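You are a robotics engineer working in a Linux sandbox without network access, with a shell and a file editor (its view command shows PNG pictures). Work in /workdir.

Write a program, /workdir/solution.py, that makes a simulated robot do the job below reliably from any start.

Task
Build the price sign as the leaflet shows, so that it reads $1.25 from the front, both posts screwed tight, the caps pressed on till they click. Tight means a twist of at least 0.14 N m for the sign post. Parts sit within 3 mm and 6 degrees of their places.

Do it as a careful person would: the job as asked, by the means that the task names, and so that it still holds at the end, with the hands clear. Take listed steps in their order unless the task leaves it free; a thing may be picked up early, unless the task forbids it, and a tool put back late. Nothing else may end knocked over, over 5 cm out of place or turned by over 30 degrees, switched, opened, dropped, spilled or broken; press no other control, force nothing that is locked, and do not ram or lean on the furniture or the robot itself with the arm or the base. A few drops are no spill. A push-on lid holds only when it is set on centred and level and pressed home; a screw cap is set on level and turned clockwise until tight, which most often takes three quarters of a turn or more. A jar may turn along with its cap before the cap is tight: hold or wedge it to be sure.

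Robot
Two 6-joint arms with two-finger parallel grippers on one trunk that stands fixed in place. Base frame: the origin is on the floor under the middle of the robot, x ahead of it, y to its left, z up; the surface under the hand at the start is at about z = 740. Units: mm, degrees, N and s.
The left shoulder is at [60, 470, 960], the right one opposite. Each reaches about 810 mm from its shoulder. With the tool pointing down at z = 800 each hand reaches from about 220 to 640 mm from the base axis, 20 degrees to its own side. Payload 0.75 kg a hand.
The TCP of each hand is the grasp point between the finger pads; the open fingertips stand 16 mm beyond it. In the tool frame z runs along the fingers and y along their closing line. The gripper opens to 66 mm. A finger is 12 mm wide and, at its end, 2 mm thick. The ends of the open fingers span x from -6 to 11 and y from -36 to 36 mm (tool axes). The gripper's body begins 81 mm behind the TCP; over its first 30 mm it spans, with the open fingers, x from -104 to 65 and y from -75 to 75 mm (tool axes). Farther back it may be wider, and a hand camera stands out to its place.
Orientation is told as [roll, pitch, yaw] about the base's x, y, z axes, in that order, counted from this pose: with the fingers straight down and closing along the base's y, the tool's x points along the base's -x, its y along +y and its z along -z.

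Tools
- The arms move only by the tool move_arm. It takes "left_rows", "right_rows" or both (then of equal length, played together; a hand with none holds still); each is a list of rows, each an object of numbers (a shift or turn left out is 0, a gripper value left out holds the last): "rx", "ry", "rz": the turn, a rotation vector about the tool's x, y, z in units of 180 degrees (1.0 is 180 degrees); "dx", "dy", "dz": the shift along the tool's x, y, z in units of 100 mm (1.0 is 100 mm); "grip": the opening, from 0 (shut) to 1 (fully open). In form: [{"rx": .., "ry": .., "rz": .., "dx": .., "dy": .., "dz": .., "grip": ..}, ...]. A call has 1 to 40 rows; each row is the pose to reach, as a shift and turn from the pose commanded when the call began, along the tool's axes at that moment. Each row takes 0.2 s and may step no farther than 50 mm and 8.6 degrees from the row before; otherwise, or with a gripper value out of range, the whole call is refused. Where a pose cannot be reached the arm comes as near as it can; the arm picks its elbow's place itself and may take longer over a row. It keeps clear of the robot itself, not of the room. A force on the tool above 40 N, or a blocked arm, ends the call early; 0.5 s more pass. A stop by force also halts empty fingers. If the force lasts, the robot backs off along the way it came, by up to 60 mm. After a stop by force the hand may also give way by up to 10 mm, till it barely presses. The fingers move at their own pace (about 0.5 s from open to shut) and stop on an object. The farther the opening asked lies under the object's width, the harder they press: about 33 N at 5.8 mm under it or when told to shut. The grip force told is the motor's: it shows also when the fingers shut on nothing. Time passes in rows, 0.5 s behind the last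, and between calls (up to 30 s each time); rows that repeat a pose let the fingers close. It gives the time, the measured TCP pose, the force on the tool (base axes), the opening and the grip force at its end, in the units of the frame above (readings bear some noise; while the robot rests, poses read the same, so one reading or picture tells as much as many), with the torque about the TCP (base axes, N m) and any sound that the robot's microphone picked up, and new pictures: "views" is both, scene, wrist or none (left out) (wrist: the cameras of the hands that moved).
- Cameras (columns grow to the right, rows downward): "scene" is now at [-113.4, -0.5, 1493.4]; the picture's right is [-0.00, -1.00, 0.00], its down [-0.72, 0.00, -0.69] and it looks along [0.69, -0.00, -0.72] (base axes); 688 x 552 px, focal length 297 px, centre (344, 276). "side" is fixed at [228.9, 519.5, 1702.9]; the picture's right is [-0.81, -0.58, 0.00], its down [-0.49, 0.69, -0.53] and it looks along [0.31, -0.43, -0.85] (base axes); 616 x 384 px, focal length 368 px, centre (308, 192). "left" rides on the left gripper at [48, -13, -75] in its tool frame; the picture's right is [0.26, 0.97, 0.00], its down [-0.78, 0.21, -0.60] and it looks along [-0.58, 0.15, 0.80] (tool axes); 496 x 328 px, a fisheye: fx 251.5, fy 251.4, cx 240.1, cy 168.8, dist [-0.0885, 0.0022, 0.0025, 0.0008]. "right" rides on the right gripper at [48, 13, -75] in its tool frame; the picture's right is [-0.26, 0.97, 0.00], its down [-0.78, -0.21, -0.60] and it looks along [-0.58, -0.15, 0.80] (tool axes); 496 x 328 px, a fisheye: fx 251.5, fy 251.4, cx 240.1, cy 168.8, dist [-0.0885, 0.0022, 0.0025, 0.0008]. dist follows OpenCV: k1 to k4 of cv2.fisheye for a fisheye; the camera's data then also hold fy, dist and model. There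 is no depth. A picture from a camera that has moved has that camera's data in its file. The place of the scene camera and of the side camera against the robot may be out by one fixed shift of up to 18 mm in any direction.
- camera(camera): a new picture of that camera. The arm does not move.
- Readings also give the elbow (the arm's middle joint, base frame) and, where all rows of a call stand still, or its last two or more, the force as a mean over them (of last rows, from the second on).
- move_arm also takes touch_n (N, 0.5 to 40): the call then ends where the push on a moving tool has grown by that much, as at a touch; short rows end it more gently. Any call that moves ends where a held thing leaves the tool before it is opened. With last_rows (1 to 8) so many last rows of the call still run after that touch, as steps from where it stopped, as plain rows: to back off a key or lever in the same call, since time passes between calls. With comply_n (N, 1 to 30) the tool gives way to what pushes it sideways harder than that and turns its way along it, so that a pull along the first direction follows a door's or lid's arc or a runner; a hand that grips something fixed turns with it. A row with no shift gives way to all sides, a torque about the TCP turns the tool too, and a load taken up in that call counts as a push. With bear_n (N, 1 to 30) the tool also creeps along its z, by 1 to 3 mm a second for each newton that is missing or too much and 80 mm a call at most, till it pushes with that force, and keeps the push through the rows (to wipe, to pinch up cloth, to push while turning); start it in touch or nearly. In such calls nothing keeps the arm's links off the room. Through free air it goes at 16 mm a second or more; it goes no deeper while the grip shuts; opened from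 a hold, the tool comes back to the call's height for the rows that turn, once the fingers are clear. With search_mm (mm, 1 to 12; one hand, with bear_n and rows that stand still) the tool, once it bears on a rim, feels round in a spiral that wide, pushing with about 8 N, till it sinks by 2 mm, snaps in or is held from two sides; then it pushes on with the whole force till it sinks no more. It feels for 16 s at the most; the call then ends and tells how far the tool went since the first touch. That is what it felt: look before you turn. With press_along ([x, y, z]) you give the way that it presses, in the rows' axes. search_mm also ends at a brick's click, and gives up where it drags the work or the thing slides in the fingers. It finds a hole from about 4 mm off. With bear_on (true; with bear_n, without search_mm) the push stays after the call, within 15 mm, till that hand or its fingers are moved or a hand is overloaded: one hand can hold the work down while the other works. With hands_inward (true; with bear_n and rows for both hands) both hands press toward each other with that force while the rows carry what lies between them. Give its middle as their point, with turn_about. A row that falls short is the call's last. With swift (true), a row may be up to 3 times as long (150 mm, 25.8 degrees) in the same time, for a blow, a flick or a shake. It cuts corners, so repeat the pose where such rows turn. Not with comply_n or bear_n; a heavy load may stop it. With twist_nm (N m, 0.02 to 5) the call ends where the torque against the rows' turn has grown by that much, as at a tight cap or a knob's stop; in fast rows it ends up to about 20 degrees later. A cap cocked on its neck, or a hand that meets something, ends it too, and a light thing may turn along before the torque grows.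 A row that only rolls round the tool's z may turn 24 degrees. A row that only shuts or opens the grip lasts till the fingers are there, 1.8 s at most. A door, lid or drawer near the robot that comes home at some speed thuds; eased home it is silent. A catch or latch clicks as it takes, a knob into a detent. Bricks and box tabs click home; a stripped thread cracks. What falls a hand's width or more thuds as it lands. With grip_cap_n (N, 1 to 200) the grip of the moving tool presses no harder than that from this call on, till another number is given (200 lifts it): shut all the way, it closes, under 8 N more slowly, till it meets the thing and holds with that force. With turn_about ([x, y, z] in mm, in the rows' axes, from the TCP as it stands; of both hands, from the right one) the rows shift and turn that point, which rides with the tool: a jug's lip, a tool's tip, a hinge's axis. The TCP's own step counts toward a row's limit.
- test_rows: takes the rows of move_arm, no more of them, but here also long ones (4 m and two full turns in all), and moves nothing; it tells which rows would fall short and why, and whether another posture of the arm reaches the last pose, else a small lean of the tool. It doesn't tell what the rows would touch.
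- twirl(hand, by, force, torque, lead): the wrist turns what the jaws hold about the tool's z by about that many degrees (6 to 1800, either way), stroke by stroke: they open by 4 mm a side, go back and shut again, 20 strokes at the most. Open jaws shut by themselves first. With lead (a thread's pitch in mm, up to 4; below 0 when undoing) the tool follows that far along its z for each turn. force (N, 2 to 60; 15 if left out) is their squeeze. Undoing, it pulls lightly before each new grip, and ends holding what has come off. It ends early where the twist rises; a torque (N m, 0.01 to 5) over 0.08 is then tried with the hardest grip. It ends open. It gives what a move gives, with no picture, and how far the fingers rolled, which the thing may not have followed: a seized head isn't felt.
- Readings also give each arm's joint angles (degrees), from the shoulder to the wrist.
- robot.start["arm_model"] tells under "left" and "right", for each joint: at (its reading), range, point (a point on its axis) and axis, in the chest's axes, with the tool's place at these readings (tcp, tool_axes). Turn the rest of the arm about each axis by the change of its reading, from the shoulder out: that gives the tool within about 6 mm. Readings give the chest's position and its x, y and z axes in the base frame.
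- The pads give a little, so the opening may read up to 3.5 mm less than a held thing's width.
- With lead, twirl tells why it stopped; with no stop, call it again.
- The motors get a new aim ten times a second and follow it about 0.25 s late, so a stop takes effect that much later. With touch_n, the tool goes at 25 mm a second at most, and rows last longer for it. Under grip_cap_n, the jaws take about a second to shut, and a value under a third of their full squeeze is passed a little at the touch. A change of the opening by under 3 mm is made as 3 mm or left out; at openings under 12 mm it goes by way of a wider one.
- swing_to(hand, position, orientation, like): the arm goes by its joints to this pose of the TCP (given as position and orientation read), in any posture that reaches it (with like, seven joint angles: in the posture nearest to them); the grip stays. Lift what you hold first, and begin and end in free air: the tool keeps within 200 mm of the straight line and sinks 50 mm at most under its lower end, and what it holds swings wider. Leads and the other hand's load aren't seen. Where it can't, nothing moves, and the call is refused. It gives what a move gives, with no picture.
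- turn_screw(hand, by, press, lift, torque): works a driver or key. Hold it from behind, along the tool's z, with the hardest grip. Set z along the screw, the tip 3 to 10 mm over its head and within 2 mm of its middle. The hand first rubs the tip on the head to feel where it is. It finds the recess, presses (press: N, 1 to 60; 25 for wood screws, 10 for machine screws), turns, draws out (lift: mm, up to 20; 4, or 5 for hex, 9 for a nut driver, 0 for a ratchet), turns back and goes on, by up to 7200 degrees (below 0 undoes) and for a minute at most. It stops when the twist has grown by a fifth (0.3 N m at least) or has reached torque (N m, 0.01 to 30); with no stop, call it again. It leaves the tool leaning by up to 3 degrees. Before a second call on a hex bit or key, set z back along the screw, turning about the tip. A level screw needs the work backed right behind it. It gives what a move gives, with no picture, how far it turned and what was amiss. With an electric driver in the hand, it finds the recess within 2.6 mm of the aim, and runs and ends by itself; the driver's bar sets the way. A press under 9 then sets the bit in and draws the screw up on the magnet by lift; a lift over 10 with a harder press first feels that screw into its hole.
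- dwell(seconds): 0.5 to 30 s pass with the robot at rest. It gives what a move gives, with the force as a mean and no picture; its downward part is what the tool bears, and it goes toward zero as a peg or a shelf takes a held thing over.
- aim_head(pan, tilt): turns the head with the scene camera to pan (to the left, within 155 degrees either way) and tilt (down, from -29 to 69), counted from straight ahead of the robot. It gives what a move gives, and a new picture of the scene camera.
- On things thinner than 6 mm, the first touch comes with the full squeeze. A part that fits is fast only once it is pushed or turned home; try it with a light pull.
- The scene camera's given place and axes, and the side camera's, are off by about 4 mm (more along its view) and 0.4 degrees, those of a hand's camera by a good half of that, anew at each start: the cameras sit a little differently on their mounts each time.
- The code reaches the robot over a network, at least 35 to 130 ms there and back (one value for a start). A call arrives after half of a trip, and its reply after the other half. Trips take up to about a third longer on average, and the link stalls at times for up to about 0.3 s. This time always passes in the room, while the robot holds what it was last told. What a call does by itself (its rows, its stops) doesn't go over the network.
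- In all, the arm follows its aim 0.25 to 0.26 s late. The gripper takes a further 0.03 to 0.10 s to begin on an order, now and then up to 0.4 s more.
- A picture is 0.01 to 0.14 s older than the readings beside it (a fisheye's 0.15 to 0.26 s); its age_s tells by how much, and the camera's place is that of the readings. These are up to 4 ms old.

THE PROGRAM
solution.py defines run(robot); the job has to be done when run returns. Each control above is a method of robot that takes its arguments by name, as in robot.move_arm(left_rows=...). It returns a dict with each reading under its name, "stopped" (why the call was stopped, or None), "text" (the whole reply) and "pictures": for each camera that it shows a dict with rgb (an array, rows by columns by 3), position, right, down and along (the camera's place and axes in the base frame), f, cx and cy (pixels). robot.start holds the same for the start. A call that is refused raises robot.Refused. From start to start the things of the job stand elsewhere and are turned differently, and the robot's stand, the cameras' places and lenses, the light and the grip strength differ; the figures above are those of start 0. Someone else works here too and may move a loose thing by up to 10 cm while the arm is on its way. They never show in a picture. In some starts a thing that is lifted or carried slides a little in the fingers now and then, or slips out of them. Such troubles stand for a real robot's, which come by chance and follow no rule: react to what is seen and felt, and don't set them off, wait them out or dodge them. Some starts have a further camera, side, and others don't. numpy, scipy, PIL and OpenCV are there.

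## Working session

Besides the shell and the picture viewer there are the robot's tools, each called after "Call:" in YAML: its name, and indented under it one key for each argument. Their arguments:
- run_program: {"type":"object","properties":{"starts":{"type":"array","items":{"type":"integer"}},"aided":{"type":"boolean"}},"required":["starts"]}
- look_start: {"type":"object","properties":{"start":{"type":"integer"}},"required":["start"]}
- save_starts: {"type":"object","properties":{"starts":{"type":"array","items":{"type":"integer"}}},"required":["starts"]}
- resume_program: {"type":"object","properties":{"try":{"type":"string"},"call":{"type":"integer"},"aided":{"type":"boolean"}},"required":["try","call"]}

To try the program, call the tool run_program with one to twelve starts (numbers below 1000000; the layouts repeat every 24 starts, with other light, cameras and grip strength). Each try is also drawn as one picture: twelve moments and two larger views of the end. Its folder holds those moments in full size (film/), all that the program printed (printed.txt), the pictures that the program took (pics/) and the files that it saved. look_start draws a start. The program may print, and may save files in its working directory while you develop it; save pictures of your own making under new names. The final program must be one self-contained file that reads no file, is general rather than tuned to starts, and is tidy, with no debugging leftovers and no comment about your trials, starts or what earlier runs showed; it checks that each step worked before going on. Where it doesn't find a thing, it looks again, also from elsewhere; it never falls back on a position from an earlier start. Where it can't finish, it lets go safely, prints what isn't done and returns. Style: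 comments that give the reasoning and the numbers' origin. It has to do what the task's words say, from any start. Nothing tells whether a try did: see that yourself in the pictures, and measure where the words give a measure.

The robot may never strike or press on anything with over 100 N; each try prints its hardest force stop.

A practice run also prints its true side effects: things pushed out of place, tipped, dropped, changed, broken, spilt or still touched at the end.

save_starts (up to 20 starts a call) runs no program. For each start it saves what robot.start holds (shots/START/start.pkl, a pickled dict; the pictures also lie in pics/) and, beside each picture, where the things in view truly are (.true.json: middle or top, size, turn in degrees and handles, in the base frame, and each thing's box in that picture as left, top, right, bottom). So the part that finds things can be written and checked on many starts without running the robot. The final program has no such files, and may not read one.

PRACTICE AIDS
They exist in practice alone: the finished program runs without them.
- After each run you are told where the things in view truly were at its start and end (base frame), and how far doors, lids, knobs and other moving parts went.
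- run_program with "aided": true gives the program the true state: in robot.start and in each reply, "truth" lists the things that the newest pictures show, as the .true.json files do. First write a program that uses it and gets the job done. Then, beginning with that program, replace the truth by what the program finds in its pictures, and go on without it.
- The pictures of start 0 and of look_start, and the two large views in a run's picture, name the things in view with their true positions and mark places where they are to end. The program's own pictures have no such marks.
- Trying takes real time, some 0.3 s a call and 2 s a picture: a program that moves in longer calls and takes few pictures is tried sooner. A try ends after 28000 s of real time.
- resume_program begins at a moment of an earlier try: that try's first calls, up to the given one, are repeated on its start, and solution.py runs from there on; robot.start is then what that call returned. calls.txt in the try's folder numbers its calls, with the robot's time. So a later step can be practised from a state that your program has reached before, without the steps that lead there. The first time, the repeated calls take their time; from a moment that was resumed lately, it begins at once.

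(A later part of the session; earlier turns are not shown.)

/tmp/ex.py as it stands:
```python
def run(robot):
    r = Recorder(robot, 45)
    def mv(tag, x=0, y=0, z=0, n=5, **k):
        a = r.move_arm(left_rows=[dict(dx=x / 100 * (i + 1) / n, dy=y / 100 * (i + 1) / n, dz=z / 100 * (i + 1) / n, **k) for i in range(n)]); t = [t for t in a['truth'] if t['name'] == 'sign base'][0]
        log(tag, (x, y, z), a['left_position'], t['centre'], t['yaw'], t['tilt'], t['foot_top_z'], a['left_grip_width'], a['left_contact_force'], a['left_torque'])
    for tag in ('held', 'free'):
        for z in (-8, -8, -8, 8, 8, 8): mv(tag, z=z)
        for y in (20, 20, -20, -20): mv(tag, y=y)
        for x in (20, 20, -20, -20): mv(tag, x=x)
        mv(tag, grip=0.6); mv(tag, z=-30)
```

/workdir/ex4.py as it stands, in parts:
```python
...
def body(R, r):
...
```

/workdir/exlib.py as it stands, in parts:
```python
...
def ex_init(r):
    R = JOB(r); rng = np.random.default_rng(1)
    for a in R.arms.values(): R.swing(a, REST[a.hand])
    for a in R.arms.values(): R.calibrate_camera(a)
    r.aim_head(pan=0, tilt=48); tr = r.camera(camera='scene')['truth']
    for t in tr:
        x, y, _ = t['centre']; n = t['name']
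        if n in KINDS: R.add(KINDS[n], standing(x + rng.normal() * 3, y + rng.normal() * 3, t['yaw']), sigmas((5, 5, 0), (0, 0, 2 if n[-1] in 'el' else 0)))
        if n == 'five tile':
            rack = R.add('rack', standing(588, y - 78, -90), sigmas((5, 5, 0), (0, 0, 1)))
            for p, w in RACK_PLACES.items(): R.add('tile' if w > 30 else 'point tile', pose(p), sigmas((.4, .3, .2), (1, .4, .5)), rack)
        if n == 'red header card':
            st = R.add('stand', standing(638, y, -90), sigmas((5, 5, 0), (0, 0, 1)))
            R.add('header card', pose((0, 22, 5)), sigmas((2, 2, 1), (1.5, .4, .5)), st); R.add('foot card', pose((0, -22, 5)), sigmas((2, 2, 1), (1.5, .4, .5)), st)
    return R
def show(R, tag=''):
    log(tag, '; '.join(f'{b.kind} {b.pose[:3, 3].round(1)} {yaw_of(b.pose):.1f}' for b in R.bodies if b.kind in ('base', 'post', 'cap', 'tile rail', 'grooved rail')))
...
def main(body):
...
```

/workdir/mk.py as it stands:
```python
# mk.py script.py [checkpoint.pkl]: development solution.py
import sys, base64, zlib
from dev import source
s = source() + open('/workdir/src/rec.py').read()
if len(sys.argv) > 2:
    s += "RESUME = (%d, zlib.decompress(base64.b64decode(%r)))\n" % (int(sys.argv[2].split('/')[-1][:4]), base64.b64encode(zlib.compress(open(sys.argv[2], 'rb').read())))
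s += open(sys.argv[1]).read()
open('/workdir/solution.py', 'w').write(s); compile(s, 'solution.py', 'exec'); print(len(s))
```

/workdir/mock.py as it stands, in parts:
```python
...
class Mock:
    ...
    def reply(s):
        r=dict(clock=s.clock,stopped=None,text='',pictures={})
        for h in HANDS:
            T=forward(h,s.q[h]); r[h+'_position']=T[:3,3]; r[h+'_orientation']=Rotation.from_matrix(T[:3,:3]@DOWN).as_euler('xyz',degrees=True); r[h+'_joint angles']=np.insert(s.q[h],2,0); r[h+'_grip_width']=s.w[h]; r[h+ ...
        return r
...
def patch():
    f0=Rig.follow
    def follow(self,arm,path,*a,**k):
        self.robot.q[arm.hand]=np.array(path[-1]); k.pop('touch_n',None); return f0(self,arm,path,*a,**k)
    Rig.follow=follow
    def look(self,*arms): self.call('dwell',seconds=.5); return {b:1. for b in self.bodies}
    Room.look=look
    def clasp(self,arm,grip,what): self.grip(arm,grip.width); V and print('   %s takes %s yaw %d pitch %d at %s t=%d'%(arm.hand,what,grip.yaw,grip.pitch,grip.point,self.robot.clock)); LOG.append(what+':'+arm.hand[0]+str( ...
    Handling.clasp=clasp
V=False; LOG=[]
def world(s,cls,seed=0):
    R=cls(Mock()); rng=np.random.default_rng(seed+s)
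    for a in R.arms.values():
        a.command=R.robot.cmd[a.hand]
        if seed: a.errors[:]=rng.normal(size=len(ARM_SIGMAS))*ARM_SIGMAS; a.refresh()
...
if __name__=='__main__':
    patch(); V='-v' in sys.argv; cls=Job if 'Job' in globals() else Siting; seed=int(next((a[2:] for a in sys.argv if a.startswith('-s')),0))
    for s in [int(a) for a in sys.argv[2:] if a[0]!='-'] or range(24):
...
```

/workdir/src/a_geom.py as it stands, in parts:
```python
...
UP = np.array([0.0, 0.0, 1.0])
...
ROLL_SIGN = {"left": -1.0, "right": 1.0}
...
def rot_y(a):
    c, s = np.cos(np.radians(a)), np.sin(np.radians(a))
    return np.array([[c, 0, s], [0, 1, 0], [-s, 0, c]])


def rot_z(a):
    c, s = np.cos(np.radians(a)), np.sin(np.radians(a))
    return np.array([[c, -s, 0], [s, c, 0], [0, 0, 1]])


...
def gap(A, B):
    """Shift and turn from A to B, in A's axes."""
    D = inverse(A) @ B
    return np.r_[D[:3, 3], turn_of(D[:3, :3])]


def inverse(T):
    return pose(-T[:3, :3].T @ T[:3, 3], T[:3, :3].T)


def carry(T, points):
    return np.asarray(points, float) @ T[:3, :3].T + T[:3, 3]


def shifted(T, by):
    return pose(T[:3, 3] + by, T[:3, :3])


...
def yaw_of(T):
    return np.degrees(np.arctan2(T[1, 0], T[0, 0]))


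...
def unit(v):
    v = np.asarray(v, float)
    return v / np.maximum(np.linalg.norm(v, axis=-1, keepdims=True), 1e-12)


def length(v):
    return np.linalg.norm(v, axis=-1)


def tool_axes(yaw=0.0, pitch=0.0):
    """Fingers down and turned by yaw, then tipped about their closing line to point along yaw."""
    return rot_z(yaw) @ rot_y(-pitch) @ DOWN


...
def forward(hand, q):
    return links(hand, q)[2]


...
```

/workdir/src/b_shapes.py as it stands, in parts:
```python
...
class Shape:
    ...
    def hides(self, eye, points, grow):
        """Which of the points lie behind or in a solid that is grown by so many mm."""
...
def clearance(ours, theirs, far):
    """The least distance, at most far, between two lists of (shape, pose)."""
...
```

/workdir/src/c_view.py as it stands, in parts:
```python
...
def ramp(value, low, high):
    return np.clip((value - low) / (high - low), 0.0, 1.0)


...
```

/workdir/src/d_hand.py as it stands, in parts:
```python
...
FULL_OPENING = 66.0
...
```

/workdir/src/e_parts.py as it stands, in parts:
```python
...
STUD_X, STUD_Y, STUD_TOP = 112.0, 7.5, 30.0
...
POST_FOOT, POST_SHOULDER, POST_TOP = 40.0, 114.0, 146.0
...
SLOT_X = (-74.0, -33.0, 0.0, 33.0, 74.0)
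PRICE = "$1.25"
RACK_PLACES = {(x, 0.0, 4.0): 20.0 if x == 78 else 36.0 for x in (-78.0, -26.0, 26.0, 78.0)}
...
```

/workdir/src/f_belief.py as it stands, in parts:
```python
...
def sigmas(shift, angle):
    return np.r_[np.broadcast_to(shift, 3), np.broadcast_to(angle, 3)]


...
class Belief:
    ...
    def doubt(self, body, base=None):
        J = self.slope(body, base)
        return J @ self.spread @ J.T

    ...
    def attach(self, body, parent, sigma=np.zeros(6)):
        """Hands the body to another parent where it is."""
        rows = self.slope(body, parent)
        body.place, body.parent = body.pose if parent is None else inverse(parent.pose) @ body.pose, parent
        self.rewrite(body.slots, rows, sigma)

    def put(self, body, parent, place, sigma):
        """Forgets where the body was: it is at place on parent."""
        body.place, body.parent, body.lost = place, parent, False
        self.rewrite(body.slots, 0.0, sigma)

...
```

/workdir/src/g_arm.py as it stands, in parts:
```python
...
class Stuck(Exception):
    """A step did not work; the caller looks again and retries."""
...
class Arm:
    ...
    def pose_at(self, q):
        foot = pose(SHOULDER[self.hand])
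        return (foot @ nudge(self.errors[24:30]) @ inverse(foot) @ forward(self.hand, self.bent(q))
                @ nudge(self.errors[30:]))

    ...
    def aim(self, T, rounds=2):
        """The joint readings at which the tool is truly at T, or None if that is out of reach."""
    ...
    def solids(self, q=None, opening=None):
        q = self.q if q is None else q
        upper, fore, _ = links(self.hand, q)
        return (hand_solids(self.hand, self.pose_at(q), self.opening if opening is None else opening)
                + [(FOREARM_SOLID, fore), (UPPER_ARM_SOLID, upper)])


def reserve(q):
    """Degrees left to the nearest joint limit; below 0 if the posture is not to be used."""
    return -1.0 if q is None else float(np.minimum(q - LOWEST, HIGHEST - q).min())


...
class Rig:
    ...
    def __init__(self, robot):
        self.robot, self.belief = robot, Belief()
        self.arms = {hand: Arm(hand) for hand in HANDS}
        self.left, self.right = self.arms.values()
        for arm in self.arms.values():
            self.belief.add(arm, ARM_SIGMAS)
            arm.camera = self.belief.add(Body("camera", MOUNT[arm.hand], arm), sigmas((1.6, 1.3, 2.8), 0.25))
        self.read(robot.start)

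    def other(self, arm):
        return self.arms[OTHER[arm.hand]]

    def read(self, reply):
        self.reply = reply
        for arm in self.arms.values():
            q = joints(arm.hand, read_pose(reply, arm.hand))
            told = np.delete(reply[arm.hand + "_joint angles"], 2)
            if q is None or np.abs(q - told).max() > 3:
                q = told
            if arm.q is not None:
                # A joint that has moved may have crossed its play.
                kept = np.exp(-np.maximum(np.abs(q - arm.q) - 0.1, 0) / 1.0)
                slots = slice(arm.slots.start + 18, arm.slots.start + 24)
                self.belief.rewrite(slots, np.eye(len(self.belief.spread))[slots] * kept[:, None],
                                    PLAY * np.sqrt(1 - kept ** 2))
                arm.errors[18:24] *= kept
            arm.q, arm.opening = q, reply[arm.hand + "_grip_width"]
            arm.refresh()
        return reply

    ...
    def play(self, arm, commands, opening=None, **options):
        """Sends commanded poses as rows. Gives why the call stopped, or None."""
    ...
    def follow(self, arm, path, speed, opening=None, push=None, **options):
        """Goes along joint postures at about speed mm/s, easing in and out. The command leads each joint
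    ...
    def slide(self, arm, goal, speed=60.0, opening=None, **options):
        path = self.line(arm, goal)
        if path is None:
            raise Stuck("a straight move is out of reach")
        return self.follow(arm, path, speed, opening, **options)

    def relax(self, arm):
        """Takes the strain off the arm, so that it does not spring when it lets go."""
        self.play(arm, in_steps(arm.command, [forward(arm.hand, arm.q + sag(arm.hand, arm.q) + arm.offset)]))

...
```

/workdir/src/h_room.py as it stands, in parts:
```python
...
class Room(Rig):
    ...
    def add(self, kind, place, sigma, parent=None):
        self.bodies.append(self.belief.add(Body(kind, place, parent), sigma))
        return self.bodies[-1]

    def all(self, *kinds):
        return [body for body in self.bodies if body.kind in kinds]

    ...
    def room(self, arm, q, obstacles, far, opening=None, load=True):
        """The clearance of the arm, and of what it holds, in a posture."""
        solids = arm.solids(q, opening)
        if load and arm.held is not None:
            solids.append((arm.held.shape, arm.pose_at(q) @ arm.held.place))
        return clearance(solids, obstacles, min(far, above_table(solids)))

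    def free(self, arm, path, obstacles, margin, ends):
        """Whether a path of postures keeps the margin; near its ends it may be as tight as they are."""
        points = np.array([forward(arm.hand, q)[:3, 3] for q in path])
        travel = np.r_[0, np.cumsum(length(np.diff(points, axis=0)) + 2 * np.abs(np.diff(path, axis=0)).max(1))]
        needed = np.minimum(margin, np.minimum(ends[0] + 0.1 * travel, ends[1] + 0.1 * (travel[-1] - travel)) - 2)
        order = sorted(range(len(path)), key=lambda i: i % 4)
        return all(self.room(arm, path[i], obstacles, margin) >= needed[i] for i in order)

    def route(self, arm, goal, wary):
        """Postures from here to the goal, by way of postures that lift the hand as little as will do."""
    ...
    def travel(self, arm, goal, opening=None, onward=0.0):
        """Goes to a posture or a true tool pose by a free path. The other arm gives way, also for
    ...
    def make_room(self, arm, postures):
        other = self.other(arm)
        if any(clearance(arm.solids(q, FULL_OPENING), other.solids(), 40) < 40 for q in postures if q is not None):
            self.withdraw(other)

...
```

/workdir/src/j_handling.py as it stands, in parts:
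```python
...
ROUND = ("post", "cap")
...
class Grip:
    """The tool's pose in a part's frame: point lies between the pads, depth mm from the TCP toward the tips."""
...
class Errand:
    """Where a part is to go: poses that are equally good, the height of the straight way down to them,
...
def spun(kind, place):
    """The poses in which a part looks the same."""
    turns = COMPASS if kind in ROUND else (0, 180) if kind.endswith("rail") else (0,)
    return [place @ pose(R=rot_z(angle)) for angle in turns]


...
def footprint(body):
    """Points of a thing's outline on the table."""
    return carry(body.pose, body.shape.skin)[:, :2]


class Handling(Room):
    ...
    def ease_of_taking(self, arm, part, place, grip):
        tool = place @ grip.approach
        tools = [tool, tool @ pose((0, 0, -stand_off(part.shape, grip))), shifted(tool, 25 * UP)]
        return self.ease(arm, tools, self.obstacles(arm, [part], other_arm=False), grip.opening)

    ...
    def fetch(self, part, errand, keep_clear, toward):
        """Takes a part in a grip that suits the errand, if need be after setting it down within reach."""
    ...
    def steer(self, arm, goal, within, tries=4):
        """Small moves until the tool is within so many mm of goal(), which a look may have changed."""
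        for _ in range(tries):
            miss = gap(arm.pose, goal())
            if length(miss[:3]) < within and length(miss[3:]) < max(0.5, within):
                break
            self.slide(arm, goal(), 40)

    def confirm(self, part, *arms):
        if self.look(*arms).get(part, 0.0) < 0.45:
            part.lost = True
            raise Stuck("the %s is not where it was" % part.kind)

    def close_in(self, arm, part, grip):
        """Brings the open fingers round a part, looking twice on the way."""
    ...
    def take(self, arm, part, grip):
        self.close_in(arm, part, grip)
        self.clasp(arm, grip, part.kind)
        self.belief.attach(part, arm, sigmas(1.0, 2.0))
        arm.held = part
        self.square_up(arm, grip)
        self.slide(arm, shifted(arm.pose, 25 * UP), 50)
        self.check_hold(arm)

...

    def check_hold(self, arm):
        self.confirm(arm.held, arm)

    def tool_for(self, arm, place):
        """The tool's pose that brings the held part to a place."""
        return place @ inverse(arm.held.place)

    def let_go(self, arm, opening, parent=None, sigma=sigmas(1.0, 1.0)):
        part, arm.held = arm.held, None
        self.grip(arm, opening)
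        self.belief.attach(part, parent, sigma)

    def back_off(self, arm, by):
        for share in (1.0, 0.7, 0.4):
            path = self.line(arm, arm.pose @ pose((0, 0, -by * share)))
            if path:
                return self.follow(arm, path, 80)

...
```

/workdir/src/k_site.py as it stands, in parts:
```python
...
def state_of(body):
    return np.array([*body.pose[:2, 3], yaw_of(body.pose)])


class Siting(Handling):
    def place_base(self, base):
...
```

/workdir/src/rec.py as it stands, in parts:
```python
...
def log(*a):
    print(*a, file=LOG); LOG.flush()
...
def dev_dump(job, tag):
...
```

```bash
cd /workdir && cat > src/l_fitting.py <<'E'
# ---------------------------------------------------------------------------
# Fitting a held part into its seat, watched by both hands' cameras.
# ---------------------------------------------------------------------------

class Seat:
    """A part's place on the thing that carries it. It begins to enter so many mm above that place."""

    def __init__(self, parent, point, entry):
        self.parent, self.place, self.entry = parent, pose(point), entry

    def pose(self, height=0.0):
        return self.parent.pose @ self.place @ pose(UP * height)

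    def miss(self, part):
        return gap(self.pose(), part.pose)

    def spin_like(self, place):
        self.place = self.place @ pose(R=rot_z(30 * round(yaw_of(inverse(self.pose()) @ place) / 30)))


# Where a watching hand has the thing that it watches, in its tool's frame: ahead of the open fingers.
WATCHED_AT = ((25, 0, 80), (15, 0, 115), (0, 0, 160), (-25, 0, 75))


class Fitting(Siting):
    def watch(self, worker, tools, point):
        """Stations the free hand where its camera sees a point across the working hand's line of sight."""
        arm = self.other(worker)
        busy = [solid for T in tools for solid in worker.solids(worker.aim(T, 1), FULL_OPENING)]
        sight = unit(point - (tools[0] @ worker.camera.place)[:3, 3])
        screens = busy + [(body.shape, body.pose) for body in self.bodies if body is not worker.held]
        stations = [arm.q] + [arm.aim(pose(point, tool_axes(yaw, pitch)) @ pose(np.negative(at)), 1)
                              for yaw in range(0, 360, 15) for pitch in (20, 35, 50, 62) for at in WATCHED_AT]

        def worth(q):
            camera = arm.pose_at(q) @ arm.camera.place
            ray = point - camera[:3, 3]
            if unit(ray) @ camera[:3, 2] < 0.8:
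                return 0.0
            # It should look down a little, to see the rims of holes; staying put saves a move.
            return (length(np.cross(sight, unit(ray))) * ramp(-unit(ray)[2], -0.2, 0.4) / length(ray)
                    * (1.4 if q is arm.q else 1))

        obstacles = self.obstacles(arm, other_arm=False)
        for q in sorted((q for q in stations if reserve(q) > 3), key=worth, reverse=True)[:120]:
            eye = (arm.pose_at(q) @ arm.camera.place)[:3, 3]
            near = point + 16 * unit(eye - point)
            if (self.room(arm, q, obstacles, 25) < 25 or clearance(arm.solids(q), busy, 30) < 30
                    or any(shape.hides(carry(inverse(T), eye), carry(inverse(T), [near]), 2)[0] for shape, T in screens)):
                continue
            if q is arm.q:
                return
            path = self.route(arm, q, True)
            if path:
                if self.follow(arm, path, 200, FULL_OPENING):
                    raise Stuck("the %s arm was stopped on its way" % arm.hand)
                return
        self.make_room(worker, [worker.aim(T, 1) for T in tools])

    def bring(self, arm, seat, watched=(0, 0, 0)):
        """Carries the held part to just above its seat; watched is the point of it that the other hand looks at."""
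        self.travel(arm, self.tool_for(arm, seat.pose(seat.entry + 22)), onward=22)
        self.watch(arm, [self.tool_for(arm, seat.pose(height)) for height in (seat.entry + 10, 0)],
                   carry(seat.pose(seat.entry), watched))
        self.check_hold(arm, self.other(arm))
        self.slide(arm, self.tool_for(arm, seat.pose(seat.entry + 6)), 50)

    def enter(self, arm, seat, rim, depth, lean=pose()):
        """Lowers the held part past the rim that is so high above its place, to so many mm below that."""
        part = arm.held

        def goal(height):
            return self.tool_for(arm, seat.pose(rim + height) @ lean)

        for attempt in range(6):
            self.check_hold(arm, self.other(arm))
            self.steer(arm, lambda: goal(2.5), 0.5, 3)
            self.slide(arm, goal(-depth), 25)
            if (seat.miss(part) - gap(pose(), lean))[2] < rim - depth / 2:
                return
            self.slide(arm, goal(3.5), 40)
        raise Stuck("the %s does not go in" % part.kind)

    def inspect(self, part, seat, *eyes):
        """Looks how a part sits that has been let go in its seat."""
        self.belief.put(part, seat.parent, seat.place, sigmas((0.6, 0.6, 3.0), (1.5, 1.5, 1.0)))
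        self.confirm(part, *eyes)
        return seat.miss(part)

    def press(self, arm, force):
        """Pushes straight down where the hand is, harder and harder, until a click is heard."""
        q = arm.q.copy()
        for newtons in np.arange(6, force + 1, 6):
            stopped = self.follow(arm, [q], 50, push=-newtons * UP)
            self.play(arm, [arm.command] * 2)
            if stopped or self.clicks:
                break
        self.relax(arm)


E
cat > src/m_build.py <<'E'
# ---------------------------------------------------------------------------
# The leaflet's steps.
# ---------------------------------------------------------------------------

POST_SEAT, POST_LOOSE = 16.2, 5.1  # the foot's height when screwed down, and how much higher it stands before
TILE_SLOT_DEPTH, CARD_SLOT_DEPTH = 12.0, 11.0
ROLL_FROM, ROLL_TO = 160.0, -164.0  # the left wrist's range for a clockwise stroke


class Building(Fitting):
    def fetch_for(self, part, seat, errand):
        arm, grip, place = self.fetch(part, errand, self.kept_clear(), PARKING[part.kind in ROUND])
        seat.spin_like(place)
        return arm, grip

    def kept_clear(self):
        return footprint(self.base)

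    def roll(self, arm, to, **options):
        """Rolls the wrist alone to a joint angle. Gives the degrees by which it is held back."""
        by = ROLL_SIGN[arm.hand] * (to - arm.q[5])
        count = int(abs(by) / 22) + 1
        self.play(arm, [arm.command @ pose(R=rot_z(by * (i + 1) / count)) for i in range(count)], **options)
        return abs(gap(forward(arm.hand, arm.q), arm.command)[5])

    def wound_back(self, arm, tool):
        """The same tool pose, rolled to the start of a stroke."""
        return tool @ pose(R=rot_z(ROLL_SIGN[arm.hand] * (ROLL_FROM - arm.aim(tool)[5])))

    def mount_post(self, post, x):
        seat = Seat(self.base, (x, STUD_Y, POST_SEAT), STUD_TOP - POST_SEAT)
        errand = Errand(spun("post", seat.pose(POST_LOOSE)), 35, ("left",), lambda grip: grip.pitch == 0)
        arm, grip = self.fetch_for(post, seat, errand)
        tool = self.tool_for(arm, seat.pose(seat.entry))
        seat.place = seat.place @ pose(R=rot_z(yaw_of(self.wound_back(arm, tool)) - yaw_of(tool)))
        self.bring(arm, seat)
        self.enter(arm, seat, seat.entry, seat.entry - POST_LOOSE + 1)
        self.screw_down(arm, post, seat, grip)

    def screw_down(self, arm, post, seat, grip):
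        for _ in range(8):
            self.roll(arm, ROLL_TO + 10, twist_nm=0.1)
            # A free post holds the wrist back by 0.45 degrees, one that slips in the pads by 1.4.
            seated = self.roll(arm, max(arm.q[5] - 12, ROLL_TO)) > 0.95
            self.relax(arm)
            height = seat.miss(post)[2]
            arm.held = None
            self.grip(arm, grip.opening)
            self.belief.put(post, self.base, seat.place @ pose(UP * height), sigmas((0.2, 0.2, 1.0), (0.2, 0.2, 0)))
            if seated:
                self.back_off(arm, 80)
                return
            self.roll(arm, ROLL_FROM)
            self.confirm(post, arm, self.other(arm))
            self.steer(arm, lambda: post.pose @ grip.place, 1.0, 2)
            self.clasp(arm, grip, "post")
            self.belief.attach(post, arm)
            arm.held = post
        raise Stuck("the post does not screw down")

    def tighten(self, post):
        """The pads slip on the post's middle at about the twist that is asked; on its foot they bear twice that."""
        options = []
        for arm, yaw, pitch in itertools.product(self.arms.values(), range(0, 360, 15), (45, 52, 59)):
            grip = Grip((0, 0, 24), yaw, pitch, 3, 26, 22, 0)
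            tools = [post.pose @ pose(R=rot_z(-angle)) @ grip.place for angle in (0, 20, 40)]
            ease = self.ease(arm, tools, self.obstacles(arm, [post], other_arm=False), grip.opening)
            if ease is not None and self.ease_of_taking(arm, post, post.pose, grip) is not None:
                options.append((ease - abs(arm.aim(tools[1], 1)[3]) / 40, arm, grip))
        if not options:
            raise Stuck("no hand reaches the post's foot")
        _, arm, grip = max(options, key=lambda option: option[0])
        self.close_in(arm, post, grip)
        self.clasp(arm, grip, "post's foot")
        seat = inverse(post.pose) @ arm.pose
        for angles in ((5, 10), (15, 20), (25, 30), (35, 40)):
            self.follow(arm, [arm.aim(post.pose @ pose(R=rot_z(-angle)) @ seat) for angle in angles], 80, twist_nm=3)
        self.relax(arm)
        self.grip(arm, grip.opening)
        self.back_off(arm, 65)

    def hang_rail(self, rail):
        low = rail.kind == "tile rail"
        rest = POST_FOOT if low else POST_SHOULDER
        seat = Seat(self.base, (0, STUD_Y, POST_SEAT + rest), POST_TOP - rest)
        errand = Errand(spun(rail.kind, seat.pose()), seat.entry + 25, suits=lambda grip: abs(grip.point[0]) <= 20)
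        arm, grip = self.fetch_for(rail, seat, errand)
        # The holding hand's camera sees the end that the fingers point away from it; the other hand takes this one.
        self.bring(arm, seat, (STUD_X * np.sign(grip.place[0, 0]), 0, 0))
        self.enter(arm, seat, seat.entry, 8)
        if low:
            shoulder = POST_SHOULDER - POST_FOOT
            self.slide(arm, self.tool_for(arm, seat.pose(shoulder + 4)), 40)
            self.enter(arm, seat, shoulder, 8)
        self.slide(arm, self.tool_for(arm, seat.pose(-2)), 40)
        self.leave(arm, grip.opening, 45)
        return self.inspect(rail, Seat(self.base, seat.place[:3, 3], 0), arm, self.other(arm))

    def leave(self, arm, opening, back):
        self.relax(arm)
        self.let_go(arm, opening)
        self.back_off(arm, back)

    def slot_tile(self, tile, x):
        rail = self.all("tile rail")[0]
        seat = Seat(rail, (x, 0, 20 - TILE_SLOT_DEPTH), TILE_SLOT_DEPTH)
        errand = Errand([seat.pose(seat.entry + 8)], 15, ("right",), play=0)
        arm, grip = self.fetch_for(tile, seat, errand)
        self.bring(arm, seat)
        self.enter(arm, seat, seat.entry, 6, pose(R=rot_y(4)))
        self.leave(arm, grip.width + 4, 35)
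        return self.inspect(tile, seat, arm, self.other(arm))


PARKING = {True: (380, 400), False: (300, -20)}
E
python - <<'E'
p='/workdir/src/j_handling.py'; s=open(p).read()
s=s.replace('''    def check_hold(self, arm):
        self.confirm(arm.held, arm)
''','''    def check_hold(self, arm, *eyes):
        self.confirm(arm.held, arm, *eyes)
''')
s=s.replace('''        self.slide(arm, shifted(arm.pose, 25 * UP), 50)
        self.check_hold(arm)''','''        self.slide(arm, shifted(arm.pose, 25 * UP), 50)
        self.check_hold(arm)''')
open(p,'w').write(s)
p='/workdir/src/g_arm.py'; s=open(p).read()
s=s.replace('''        self.robot, self.belief = robot, Belief()
''','''        self.robot, self.belief, self.clicks = robot, Belief(), 0
''')
s=s.replace('''        self.reply = reply
        for arm''','''        self.reply = reply
        self.clicks += "click" in reply.get("text", "")
        for arm''')
open(p,'w').write(s)
E
cat > t14.py <<'E'
def steps(R):
    R.base=R.all('base')[0]; R.place_base(R.base)
    for x in (112,-112):
        post=min((p for p in R.all('post') if p.parent is None), key=lambda p: length(p.pose[:2,3]-R.base.pose[:2,3]))
        R.mount_post(post,x)
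    for p in R.all('post'): R.tighten(p)
    R.hang_rail(R.all('tile rail')[0])
    for sign,x in zip(PRICE,SLOT_X): R.slot_tile(next(t for t in R.bodies if getattr(t,'sign',0)==sign),x)
    R.hang_rail(R.all('grooved rail')[0])
E
python - <<'E'
s=open('/workdir/mock.py').read()
s=s.replace("cls=Job if 'Job' in globals() else Siting","cls=Job if 'Job' in globals() else Building; exec(open('t14.py').read())")
s=s.replace("    Handling.clasp=clasp\n","""    Handling.clasp=clasp
    r0=Building.roll
    def roll(self,arm,to,**k):
        r0(self,arm,to,**k); self.robot.q[arm.hand][5]=to; self.read(self.robot.reply()); self.strokes=getattr(self,'strokes',0)+bool(k); return 2*(self.strokes%2==0)
    Building.roll=roll
""")
open('/workdir/mock.py','w').write(s)
E
python mock.py 'steps(R)' 0 9 -v
```

```text
   left takes tile rail yaw 180 pitch 0 at [ 0.  0. 11.] t=10
   left takes stud yaw 345 pitch 0 at [-112.     7.5   25.5] t=31
   left takes stud yaw 285 pitch 0 at [-112.     7.5   25.5] t=56
   left takes post yaw 240 pitch 0 at [ 1.    1.73 93.  ] t=82
   left takes post yaw 240 pitch 0 at [ 1.    1.73 93.  ] t=114
   left takes post yaw 240 pitch 0 at [ 1.    1.73 93.  ] t=135
   left takes post yaw 240 pitch 0 at [ 1.    1.73 93.  ] t=164
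   left takes post's foot yaw 15 pitch 45 at [ 0.  0. 24.] t=185
   left takes post's foot yaw 45 pitch 45 at [ 0.  0. 24.] t=210
   left takes tile rail yaw 180 pitch 0 at [20.  0. 11.] t=231
   right takes tile yaw 90 pitch 38 at [ 0.  0. 66.] t=272
   right takes tile yaw 90 pitch 38 at [ 0.  0. 66.] t=308
   right takes point tile yaw 90 pitch 44 at [ 0.  0. 66.] t=347
   right takes tile yaw 90 pitch 44 at [ 0.  0. 66.] t=383
0 cpu 20 t=390 tile rail:l0 stud:l0 stud:l0 post:l0 post:l0 post:l0 post:l0 post's foot:l45 post's foot:l45 tile rail:l0 tile:r38 tile:r38 point tile:r44 tile:r44 STUCK no free path for the right arm steps slot_tile bring travel
   right takes stud yaw 105 pitch 20 at [112.    7.5  26. ] t=9
   left takes post yaw 240 pitch 25 at [ 0.  0. 78.] t=49
   left takes post yaw 180 pitch 0 at [ 2. -0. 93.] t=76
   left takes post yaw 180 pitch 0 at [ 2. -0. 93.] t=108
   left takes post yaw 240 pitch 0 at [ 1.    1.73 93.  ] t=129
   left takes post yaw 240 pitch 0 at [ 1.    1.73 93.  ] t=160
   left takes post's foot yaw 345 pitch 45 at [ 0.  0. 24.] t=184
   left takes post's foot yaw 15 pitch 45 at [ 0.  0. 24.] t=205
   left takes tile rail yaw 180 pitch 0 at [50.  0. 11.] t=226
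   left takes tile rail yaw 180 pitch 0 at [20.  0. 11.] t=247
   right takes tile yaw 90 pitch 44 at [ 0.  0. 66.] t=289
   right takes tile yaw 90 pitch 38 at [ 0.  0. 66.] t=326
   right takes point tile yaw 90 pitch 32 at [ 0.  0. 66.] t=365
   right takes tile yaw 90 pitch 38 at [ 0.  0. 66.] t=403
9 cpu 23 t=411 stud:r20 post:l25 post:l0 post:l0 post:l0 post:l0 post's foot:l45 post's foot:l45 tile rail:l0 tile rail:l0 tile:r44 tile:r38 point tile:r32 tile:r38 STUCK no free path for the right arm steps slot_tile bring travel
```

```bash
cd /workdir && python mock.py '
try: steps(R)
except Stuck:
    a=R.right; print(a.q, a.pose[:3,3], a.held.pose[:3,3])
    ob=R.obstacles(a,wary=True)
    print([ (i,round(R.room(a,a.q,[o],35),1)) for i,o in enumerate(ob) if R.room(a,a.q,[o],35)<35])
    for l in (40,80,130,190,260): q=raised("right",a.q,l); print(l,q, None if q is None else (R.room(a,q,ob,35), forward("right",q)[:3,3]))
    rail=R.all("tile rail")[0]; g=a.aim(R.tool_for(a,rail.pose@pose((33,0,42)))); print(g,[ (i,round(R.room(a,g,[o],35),1)) for i,o in enumerate(ob) if R.room(a,g,[o],35)<35], len(ob))
    for l in (40,80,130,190,260): q=raised("right",g,l); print(l,q, None if q is None else (R.room(a,q,ob,35), forward("right",q)[:3,3]))
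' 9
```

```text
[ 31.19  46.35  60.98 -28.17  42.48  47.05] [ 648.9  -188.    877.12] [ 653. -188.  801.]
[(6, np.float64(12.4)), (11, np.float64(13.7))]
40 [ 31.19  43.83  57.81 -25.6   47.55  43.42] (np.float64(16.0000000000002), array([ 648.9 , -188.  ,  917.12]))
80 [ 31.19  42.26  52.99 -23.4   53.38  39.98] (35, array([ 648.9 , -188.  ,  957.12]))
130 [ 31.19  42.11  43.68 -21.14  62.13  35.75] (35, array([ 648.9 , -188.  , 1007.12]))
190 [ 31.19  29.31  54.54 -20.79  63.94  34.97] (35, array([ 608.26, -212.6 , 1067.12]))
260 [ 31.19  28.85  41.57 -19.13  76.58  30.1 ] (35, array([ 593.29, -221.66, 1137.12]))
[ 64.88  40.97  63.64 -17.    39.99  27.35] [(5, np.float64(22.0)), (10, np.float64(5.0)), (12, np.float64(24.7))] 27
40 [ 64.88  39.03  59.36 -15.15  45.97  24.82] (np.float64(4.999999999999975), array([369.55, 101.81, 954.32]))
80 [ 64.88  38.12  53.3  -13.66  52.72  22.54] (35, array([369.55, 101.81, 994.32]))
130 [ 64.88  39.16  41.86 -12.19  62.86  19.8 ] (35, array([ 369.55,  101.81, 1044.32]))
190 [ 64.88  27.45  50.42 -11.87  65.94  19.07] (35, array([ 349.39,   58.8 , 1104.32]))
260 [ 64.88  30.47  30.97 -10.93  82.05  15.7 ] (35, array([ 341.96,   42.96, 1174.32]))
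9 cpu 25 t=411 stud:r20 post:l25 post:l0 post:l0 post:l0 post:l0 post's foot:l45 post's foot:l45 tile rail:l0 tile rail:l0 tile:r44 tile:r38 point tile:r32 tile:r38 
```

```bash
cd /workdir && python - <<'E'
p='/workdir/src/h_room.py'; s=open(p).read()
s=s.replace('''near its ends it may be as tight as they are."""
        points = np.array([forward(arm.hand, q)[:3, 3] for q in path])
        travel = np.r_[0, np.cumsum(length(np.diff(points, axis=0)) + 2 * np.abs(np.diff(path, axis=0)).max(1))]
''','''over its ends it may be as tight as they are."""
        tools = [forward(arm.hand, q) for q in path]
        travel = np.cumsum([length((B - A)[:2, 3]) + 2 * length(gap(A, B)[3:]) for A, B in zip(tools[:1] + tools, tools)])
''')
open(p,'w').write(s)
p='/workdir/src/l_fitting.py'; s=open(p).read()
s=s.replace('''        self.travel(arm, self.tool_for(arm, seat.pose(seat.entry + 22)), onward=22)
''','''        obstacles = self.obstacles(arm, other_arm=False)
        for height in (22, 40, 60, 78):
            if clearance([(arm.held.shape, seat.pose(seat.entry + height))], obstacles, 12) >= 12:
                break
        self.travel(arm, self.tool_for(arm, seat.pose(seat.entry + height)), onward=height)
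''')
open(p,'w').write(s)
E
(python mock.py 'steps(R)' 0 1 2 3 4 5 6 7 8 9 10 11 > /tmp/m1.txt &  python mock.py 'steps(R)' 12 13 14 15 16 17 18 19 20 21 22 23 > /tmp/m2.txt; wait); cat /tmp/m1.txt /tmp/m2.txt | sed 's/stud:[lr][0-9]* /s /g; s/post:l0 post:l0 post:l0 post:l0/P/; s/post.s foot/F/g; s/tile rail/TR/g; s/grooved rail/GR/g; s/point tile/t/g; s/tile:/t:/g'
```

```text
0 cpu 27 t=478 TR:l0 s s P F:l45 F:l45 TR:l0 t:r38 t:r38 t:r44 t:r44 t:r44 GR:r0 GR:l15 
1 cpu 23 t=392 post:l0 s s s P F:l45 F:l45 TR:r0 TR:l0 t:r38 t:r38 t:r32 STUCK a pose is out of the right arm's reach steps slot_tile bring travel
2 cpu 28 t=518 s s s P F:l45 F:l45 TR:r0 TR:l15 t:r38 t:r32 t:r32 t:r44 t:r44 GR:r0 GR:l15 
3 cpu 25 t=473 s s s P F:l45 F:l45 TR:l15 t:r32 t:r32 t:r32 t:r38 t:r44 GR:r0 GR:l15 
4 cpu 25 t=472 TR:l0 s s P F:l45 F:l45 TR:l0 t:r38 t:r32 t:r32 t:r44 t:r44 GR:r0 GR:l15 
5 cpu 22 t=497 s s s P F:l45 F:l45 TR:r0 TR:l0 t:r32 t:r32 t:r32 t:r38 t:r44 GR:r0 GR:l15 
6 cpu 17 t=376 s s P F:l45 F:l45 TR:l0 t:r44 t:r44 t:r44 t:r44 t:r44 STUCK the GR cannot be moved from where it is steps hang_rail fetch_for fetch relocate
7 cpu 22 t=481 s s P F:l45 F:l45 TR:r0 TR:l0 t:r38 t:r32 t:r32 t:r44 t:r44 GR:r0 GR:l15 
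8 cpu 19 t=398 s s s s P F:l45 F:l45 TR:r0 TR:l0 t:r44 t:r38 t:r32 STUCK a pose is out of the right arm's reach steps slot_tile bring travel
9 cpu 28 t=513 s post:l25 P F:l45 F:l45 TR:l0 TR:l0 t:r44 t:r38 t:r32 t:r38 t:r32 GR:r0 GR:l15 
10 cpu 21 t=463 s P F:l45 F:l45 TR:r0 TR:l15 t:r32 t:r32 t:r32 t:r44 t:r44 GR:r0 GR:l15 
11 cpu 29 t=555 s s s P F:l45 F:l45 TR:r30 TR:l0 t:r44 t:r38 t:r38 t:r38 t:r38 GR:r0 GR:l15 
12 cpu 27 t=531 s s s P F:l45 F:l45 TR:r0 TR:l0 t:r44 t:r38 t:r32 t:r38 t:r38 GR:r0 GR:l15 
13 cpu 24 t=495 s s P F:l45 F:l45 TR:r0 TR:l15 t:r32 t:r32 t:r32 t:r38 t:r38 GR:r0 GR:l15 
14 cpu 23 t=431 s P F:l52 F:l45 TR:l15 t:r38 t:r38 t:r44 t:r44 t:r44 GR:r0 GR:l15 
15 cpu 31 t=549 s s s P F:l45 F:l45 TR:r0 TR:l15 t:r32 t:r32 t:r32 t:r38 t:r38 GR:r15 GR:l15 
16 cpu 19 t=402 s s s s P F:l45 F:l45 TR:r15 TR:l0 t:r44 t:r38 t:r32 STUCK a pose is out of the right arm's reach steps slot_tile bring travel
17 cpu 25 t=482 s P F:l45 F:l45 TR:r0 TR:l0 t:r44 t:r38 t:r32 t:r38 t:r32 GR:r0 GR:l15 
18 cpu 37 t=603 post:l0 s s s s s P F:l45 F:l45 TR:r0 TR:l0 t:r32 t:r32 t:r32 t:r38 t:r38 GR:r0 GR:l15 
19 cpu 26 t=545 s s s P F:l45 F:l45 TR:r15 TR:l0 t:r44 t:r38 t:r32 t:r38 t:r32 GR:r0 GR:l15 
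20 cpu 21 t=470 s s P F:l45 F:l45 TR:r0 TR:l15 t:r32 t:r32 t:r32 t:r38 t:r44 GR:r0 GR:l15 
21 cpu 22 t=485 s s P F:l45 F:l45 TR:r0 TR:l0 t:r38 t:r32 t:r32 t:r38 t:r38 GR:r0 GR:l15 
22 cpu 6 t=77 s post:l0 post:l0 STUCK a pose is out of the left arm's reach steps mount_post fetch_for fetch take close_in travel
23 cpu 28 t=489 s P F:l45 F:l45 TR:r15 TR:l0 t:r44 t:r38 t:r38 t:r38 t:r38 GR:r15 GR:l15 
```

```bash
cd /workdir && python - <<'E'
s=open('exlib.py').read()
s=s.replace("for p, w in RACK_PLACES.items(): R.add('tile' if w > 30 else 'point tile', pose(p), sigmas((.4, .3, .2), (1, .4, .5)), rack)","for (p, w), sign in zip(RACK_PLACES.items(), '53$.271'): R.add('tile' if w > 30 else 'point tile', pose(p), sigmas((.4, .3, .2), (1, .4, .5)), rack).sign = sign")
s+='''
def trace(cls, name, before=None, after=None):
    f = getattr(cls, name)
    def g(self, *a, **k):
        if before: log(f'>{name} #{self.robot.n} t={self.robot.clock}', before(self, *a, **k))
        out = f(self, *a, **k)
        if after: log(f'<{name} #{self.robot.n} t={self.robot.clock}', after(self, out, *a, **k))
        return out
    setattr(cls, name, g)
def truth_of(R, part):
    ts = R.reply.get('truth') or []
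    c = carry(part.pose, (part.shape.low + part.shape.high) / 2); ts = [t for t in ts if length(np.array(t['centre']) - c) < 25]
    return (c.round(1), [(t['name'], t['centre'], t['yaw'], t['tilt']) for t in ts])
def traces():
    trace(Siting, 'pull', lambda R, b, st, sp: (int(sp[0, 0]), st[0], st[-1], len(st)), lambda R, o, b, st, sp: (o, state_of(b)))
    trace(Siting, 'stud_grip', None, lambda R, o, b, pl, sp: (o[0], o[1] and o[1].hand, o[2] and (o[2].yaw, o[2].pitch), 'to', pl[o[0]][:2, 3], yaw_of(pl[o[0]])))
    trace(Handling, 'lay', lambda R, p, near, s: (p.kind, near[:3, 3], round(yaw_of(near), 1)))
    trace(Handling, 'take', lambda R, a, p, g: (a.hand, p.kind, g.point, g.yaw, g.pitch), lambda R, o, a, p, g: (a.opening, gap(pose(), p.place @ g.place)))
    trace(Building, 'roll', None, lambda R, o, a, to, **k: (round(to), a.q[5].round(1), 'lag %.2f' % o, a.pose[:3, 3], a.opening))
    trace(Fitting, 'watch', None, lambda R, o, w, t, p: (R.other(w).pose[:3, 3] - p, R.other(w).pose[:3, 2]))
    trace(Fitting, 'inspect', None, lambda R, o, p, s, *e: (p.kind, o, np.sqrt(np.diag(R.belief.doubt(p, s.parent))), truth_of(R, p)))
    e0 = Fitting.enter
    def enter(self, arm, seat, rim, depth, *a):
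        self.dev_seat = seat; log(f'>enter #{self.robot.n} t={self.robot.clock}', arm.held.kind, rim, depth)
        try: return e0(self, arm, seat, rim, depth, *a)
        finally: self.dev_seat = None
    Fitting.enter = enter
    def state(R, o, a, *x, **k):
        s = getattr(R, 'dev_seat', None)
        return (s.miss(a.held), np.sqrt(np.diag(R.belief.doubt(a.held, s.parent)))[:3], R.reply[a.hand + '_contact_force'])
    for name, cls in (('slide', Rig), ('check_hold', Handling)):
        def wrap_it(f, name):
            def g(self, *a, **k):
                out = f(self, *a, **k)
                if getattr(self, 'dev_seat', None): log(f'     {name} #{self.robot.n}', *state(self, out, *a, **k))
                return out
            return g
        setattr(cls, name, wrap_it(getattr(cls, name), name))
def tile_of(R, sign): return next(t for t in R.bodies if getattr(t, 'sign', 0) == sign)
def stage(R, name, f):
    done = R.__dict__.setdefault('dev_done', [])
    if name not in done: f(); done.append(name); dev_dump(R, name)
'''
open('exlib.py','w').write(s)
E
cat > ex5.py <<'E'
JOB = Building
def body(R, r):
    traces(); L, Rt = R.left, R.right; R.base = base = R.all('base')[0]
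    def survey():
        for a, p, yaw in ((L, (370, 270, 1020), -30), (Rt, (370, -170, 1020), 30)):
            R.travel(a, pose(p, tool_axes(yaw))); R.look(a); show(R)
    stage(R, 'survey', survey)
    stage(R, 'sited', lambda: R.place_base(base))
    for x in (112, -112):
        stage(R, 'post%d' % x, lambda: R.mount_post(min((p for p in R.all('post') if p.parent is None), key=lambda p: length(p.pose[:2, 3] - base.pose[:2, 3])), x))
    for i, p in enumerate(R.all('post')): stage(R, 'tight%d' % i, lambda: R.tighten(p))
    stage(R, 'rail', lambda: R.hang_rail(R.all('tile rail')[0]))
    for i, (sign, x) in enumerate(zip(PRICE, SLOT_X)): stage(R, 'tile%d' % i, lambda: R.slot_tile(tile_of(R, sign), x))
    stage(R, 'grooved', lambda: R.hang_rail(R.all('grooved rail')[0]))
run = main(body)
E
cat exlib.py ex5.py > /tmp/ex.py; python mk.py /tmp/ex.py
```

```text
102478
```

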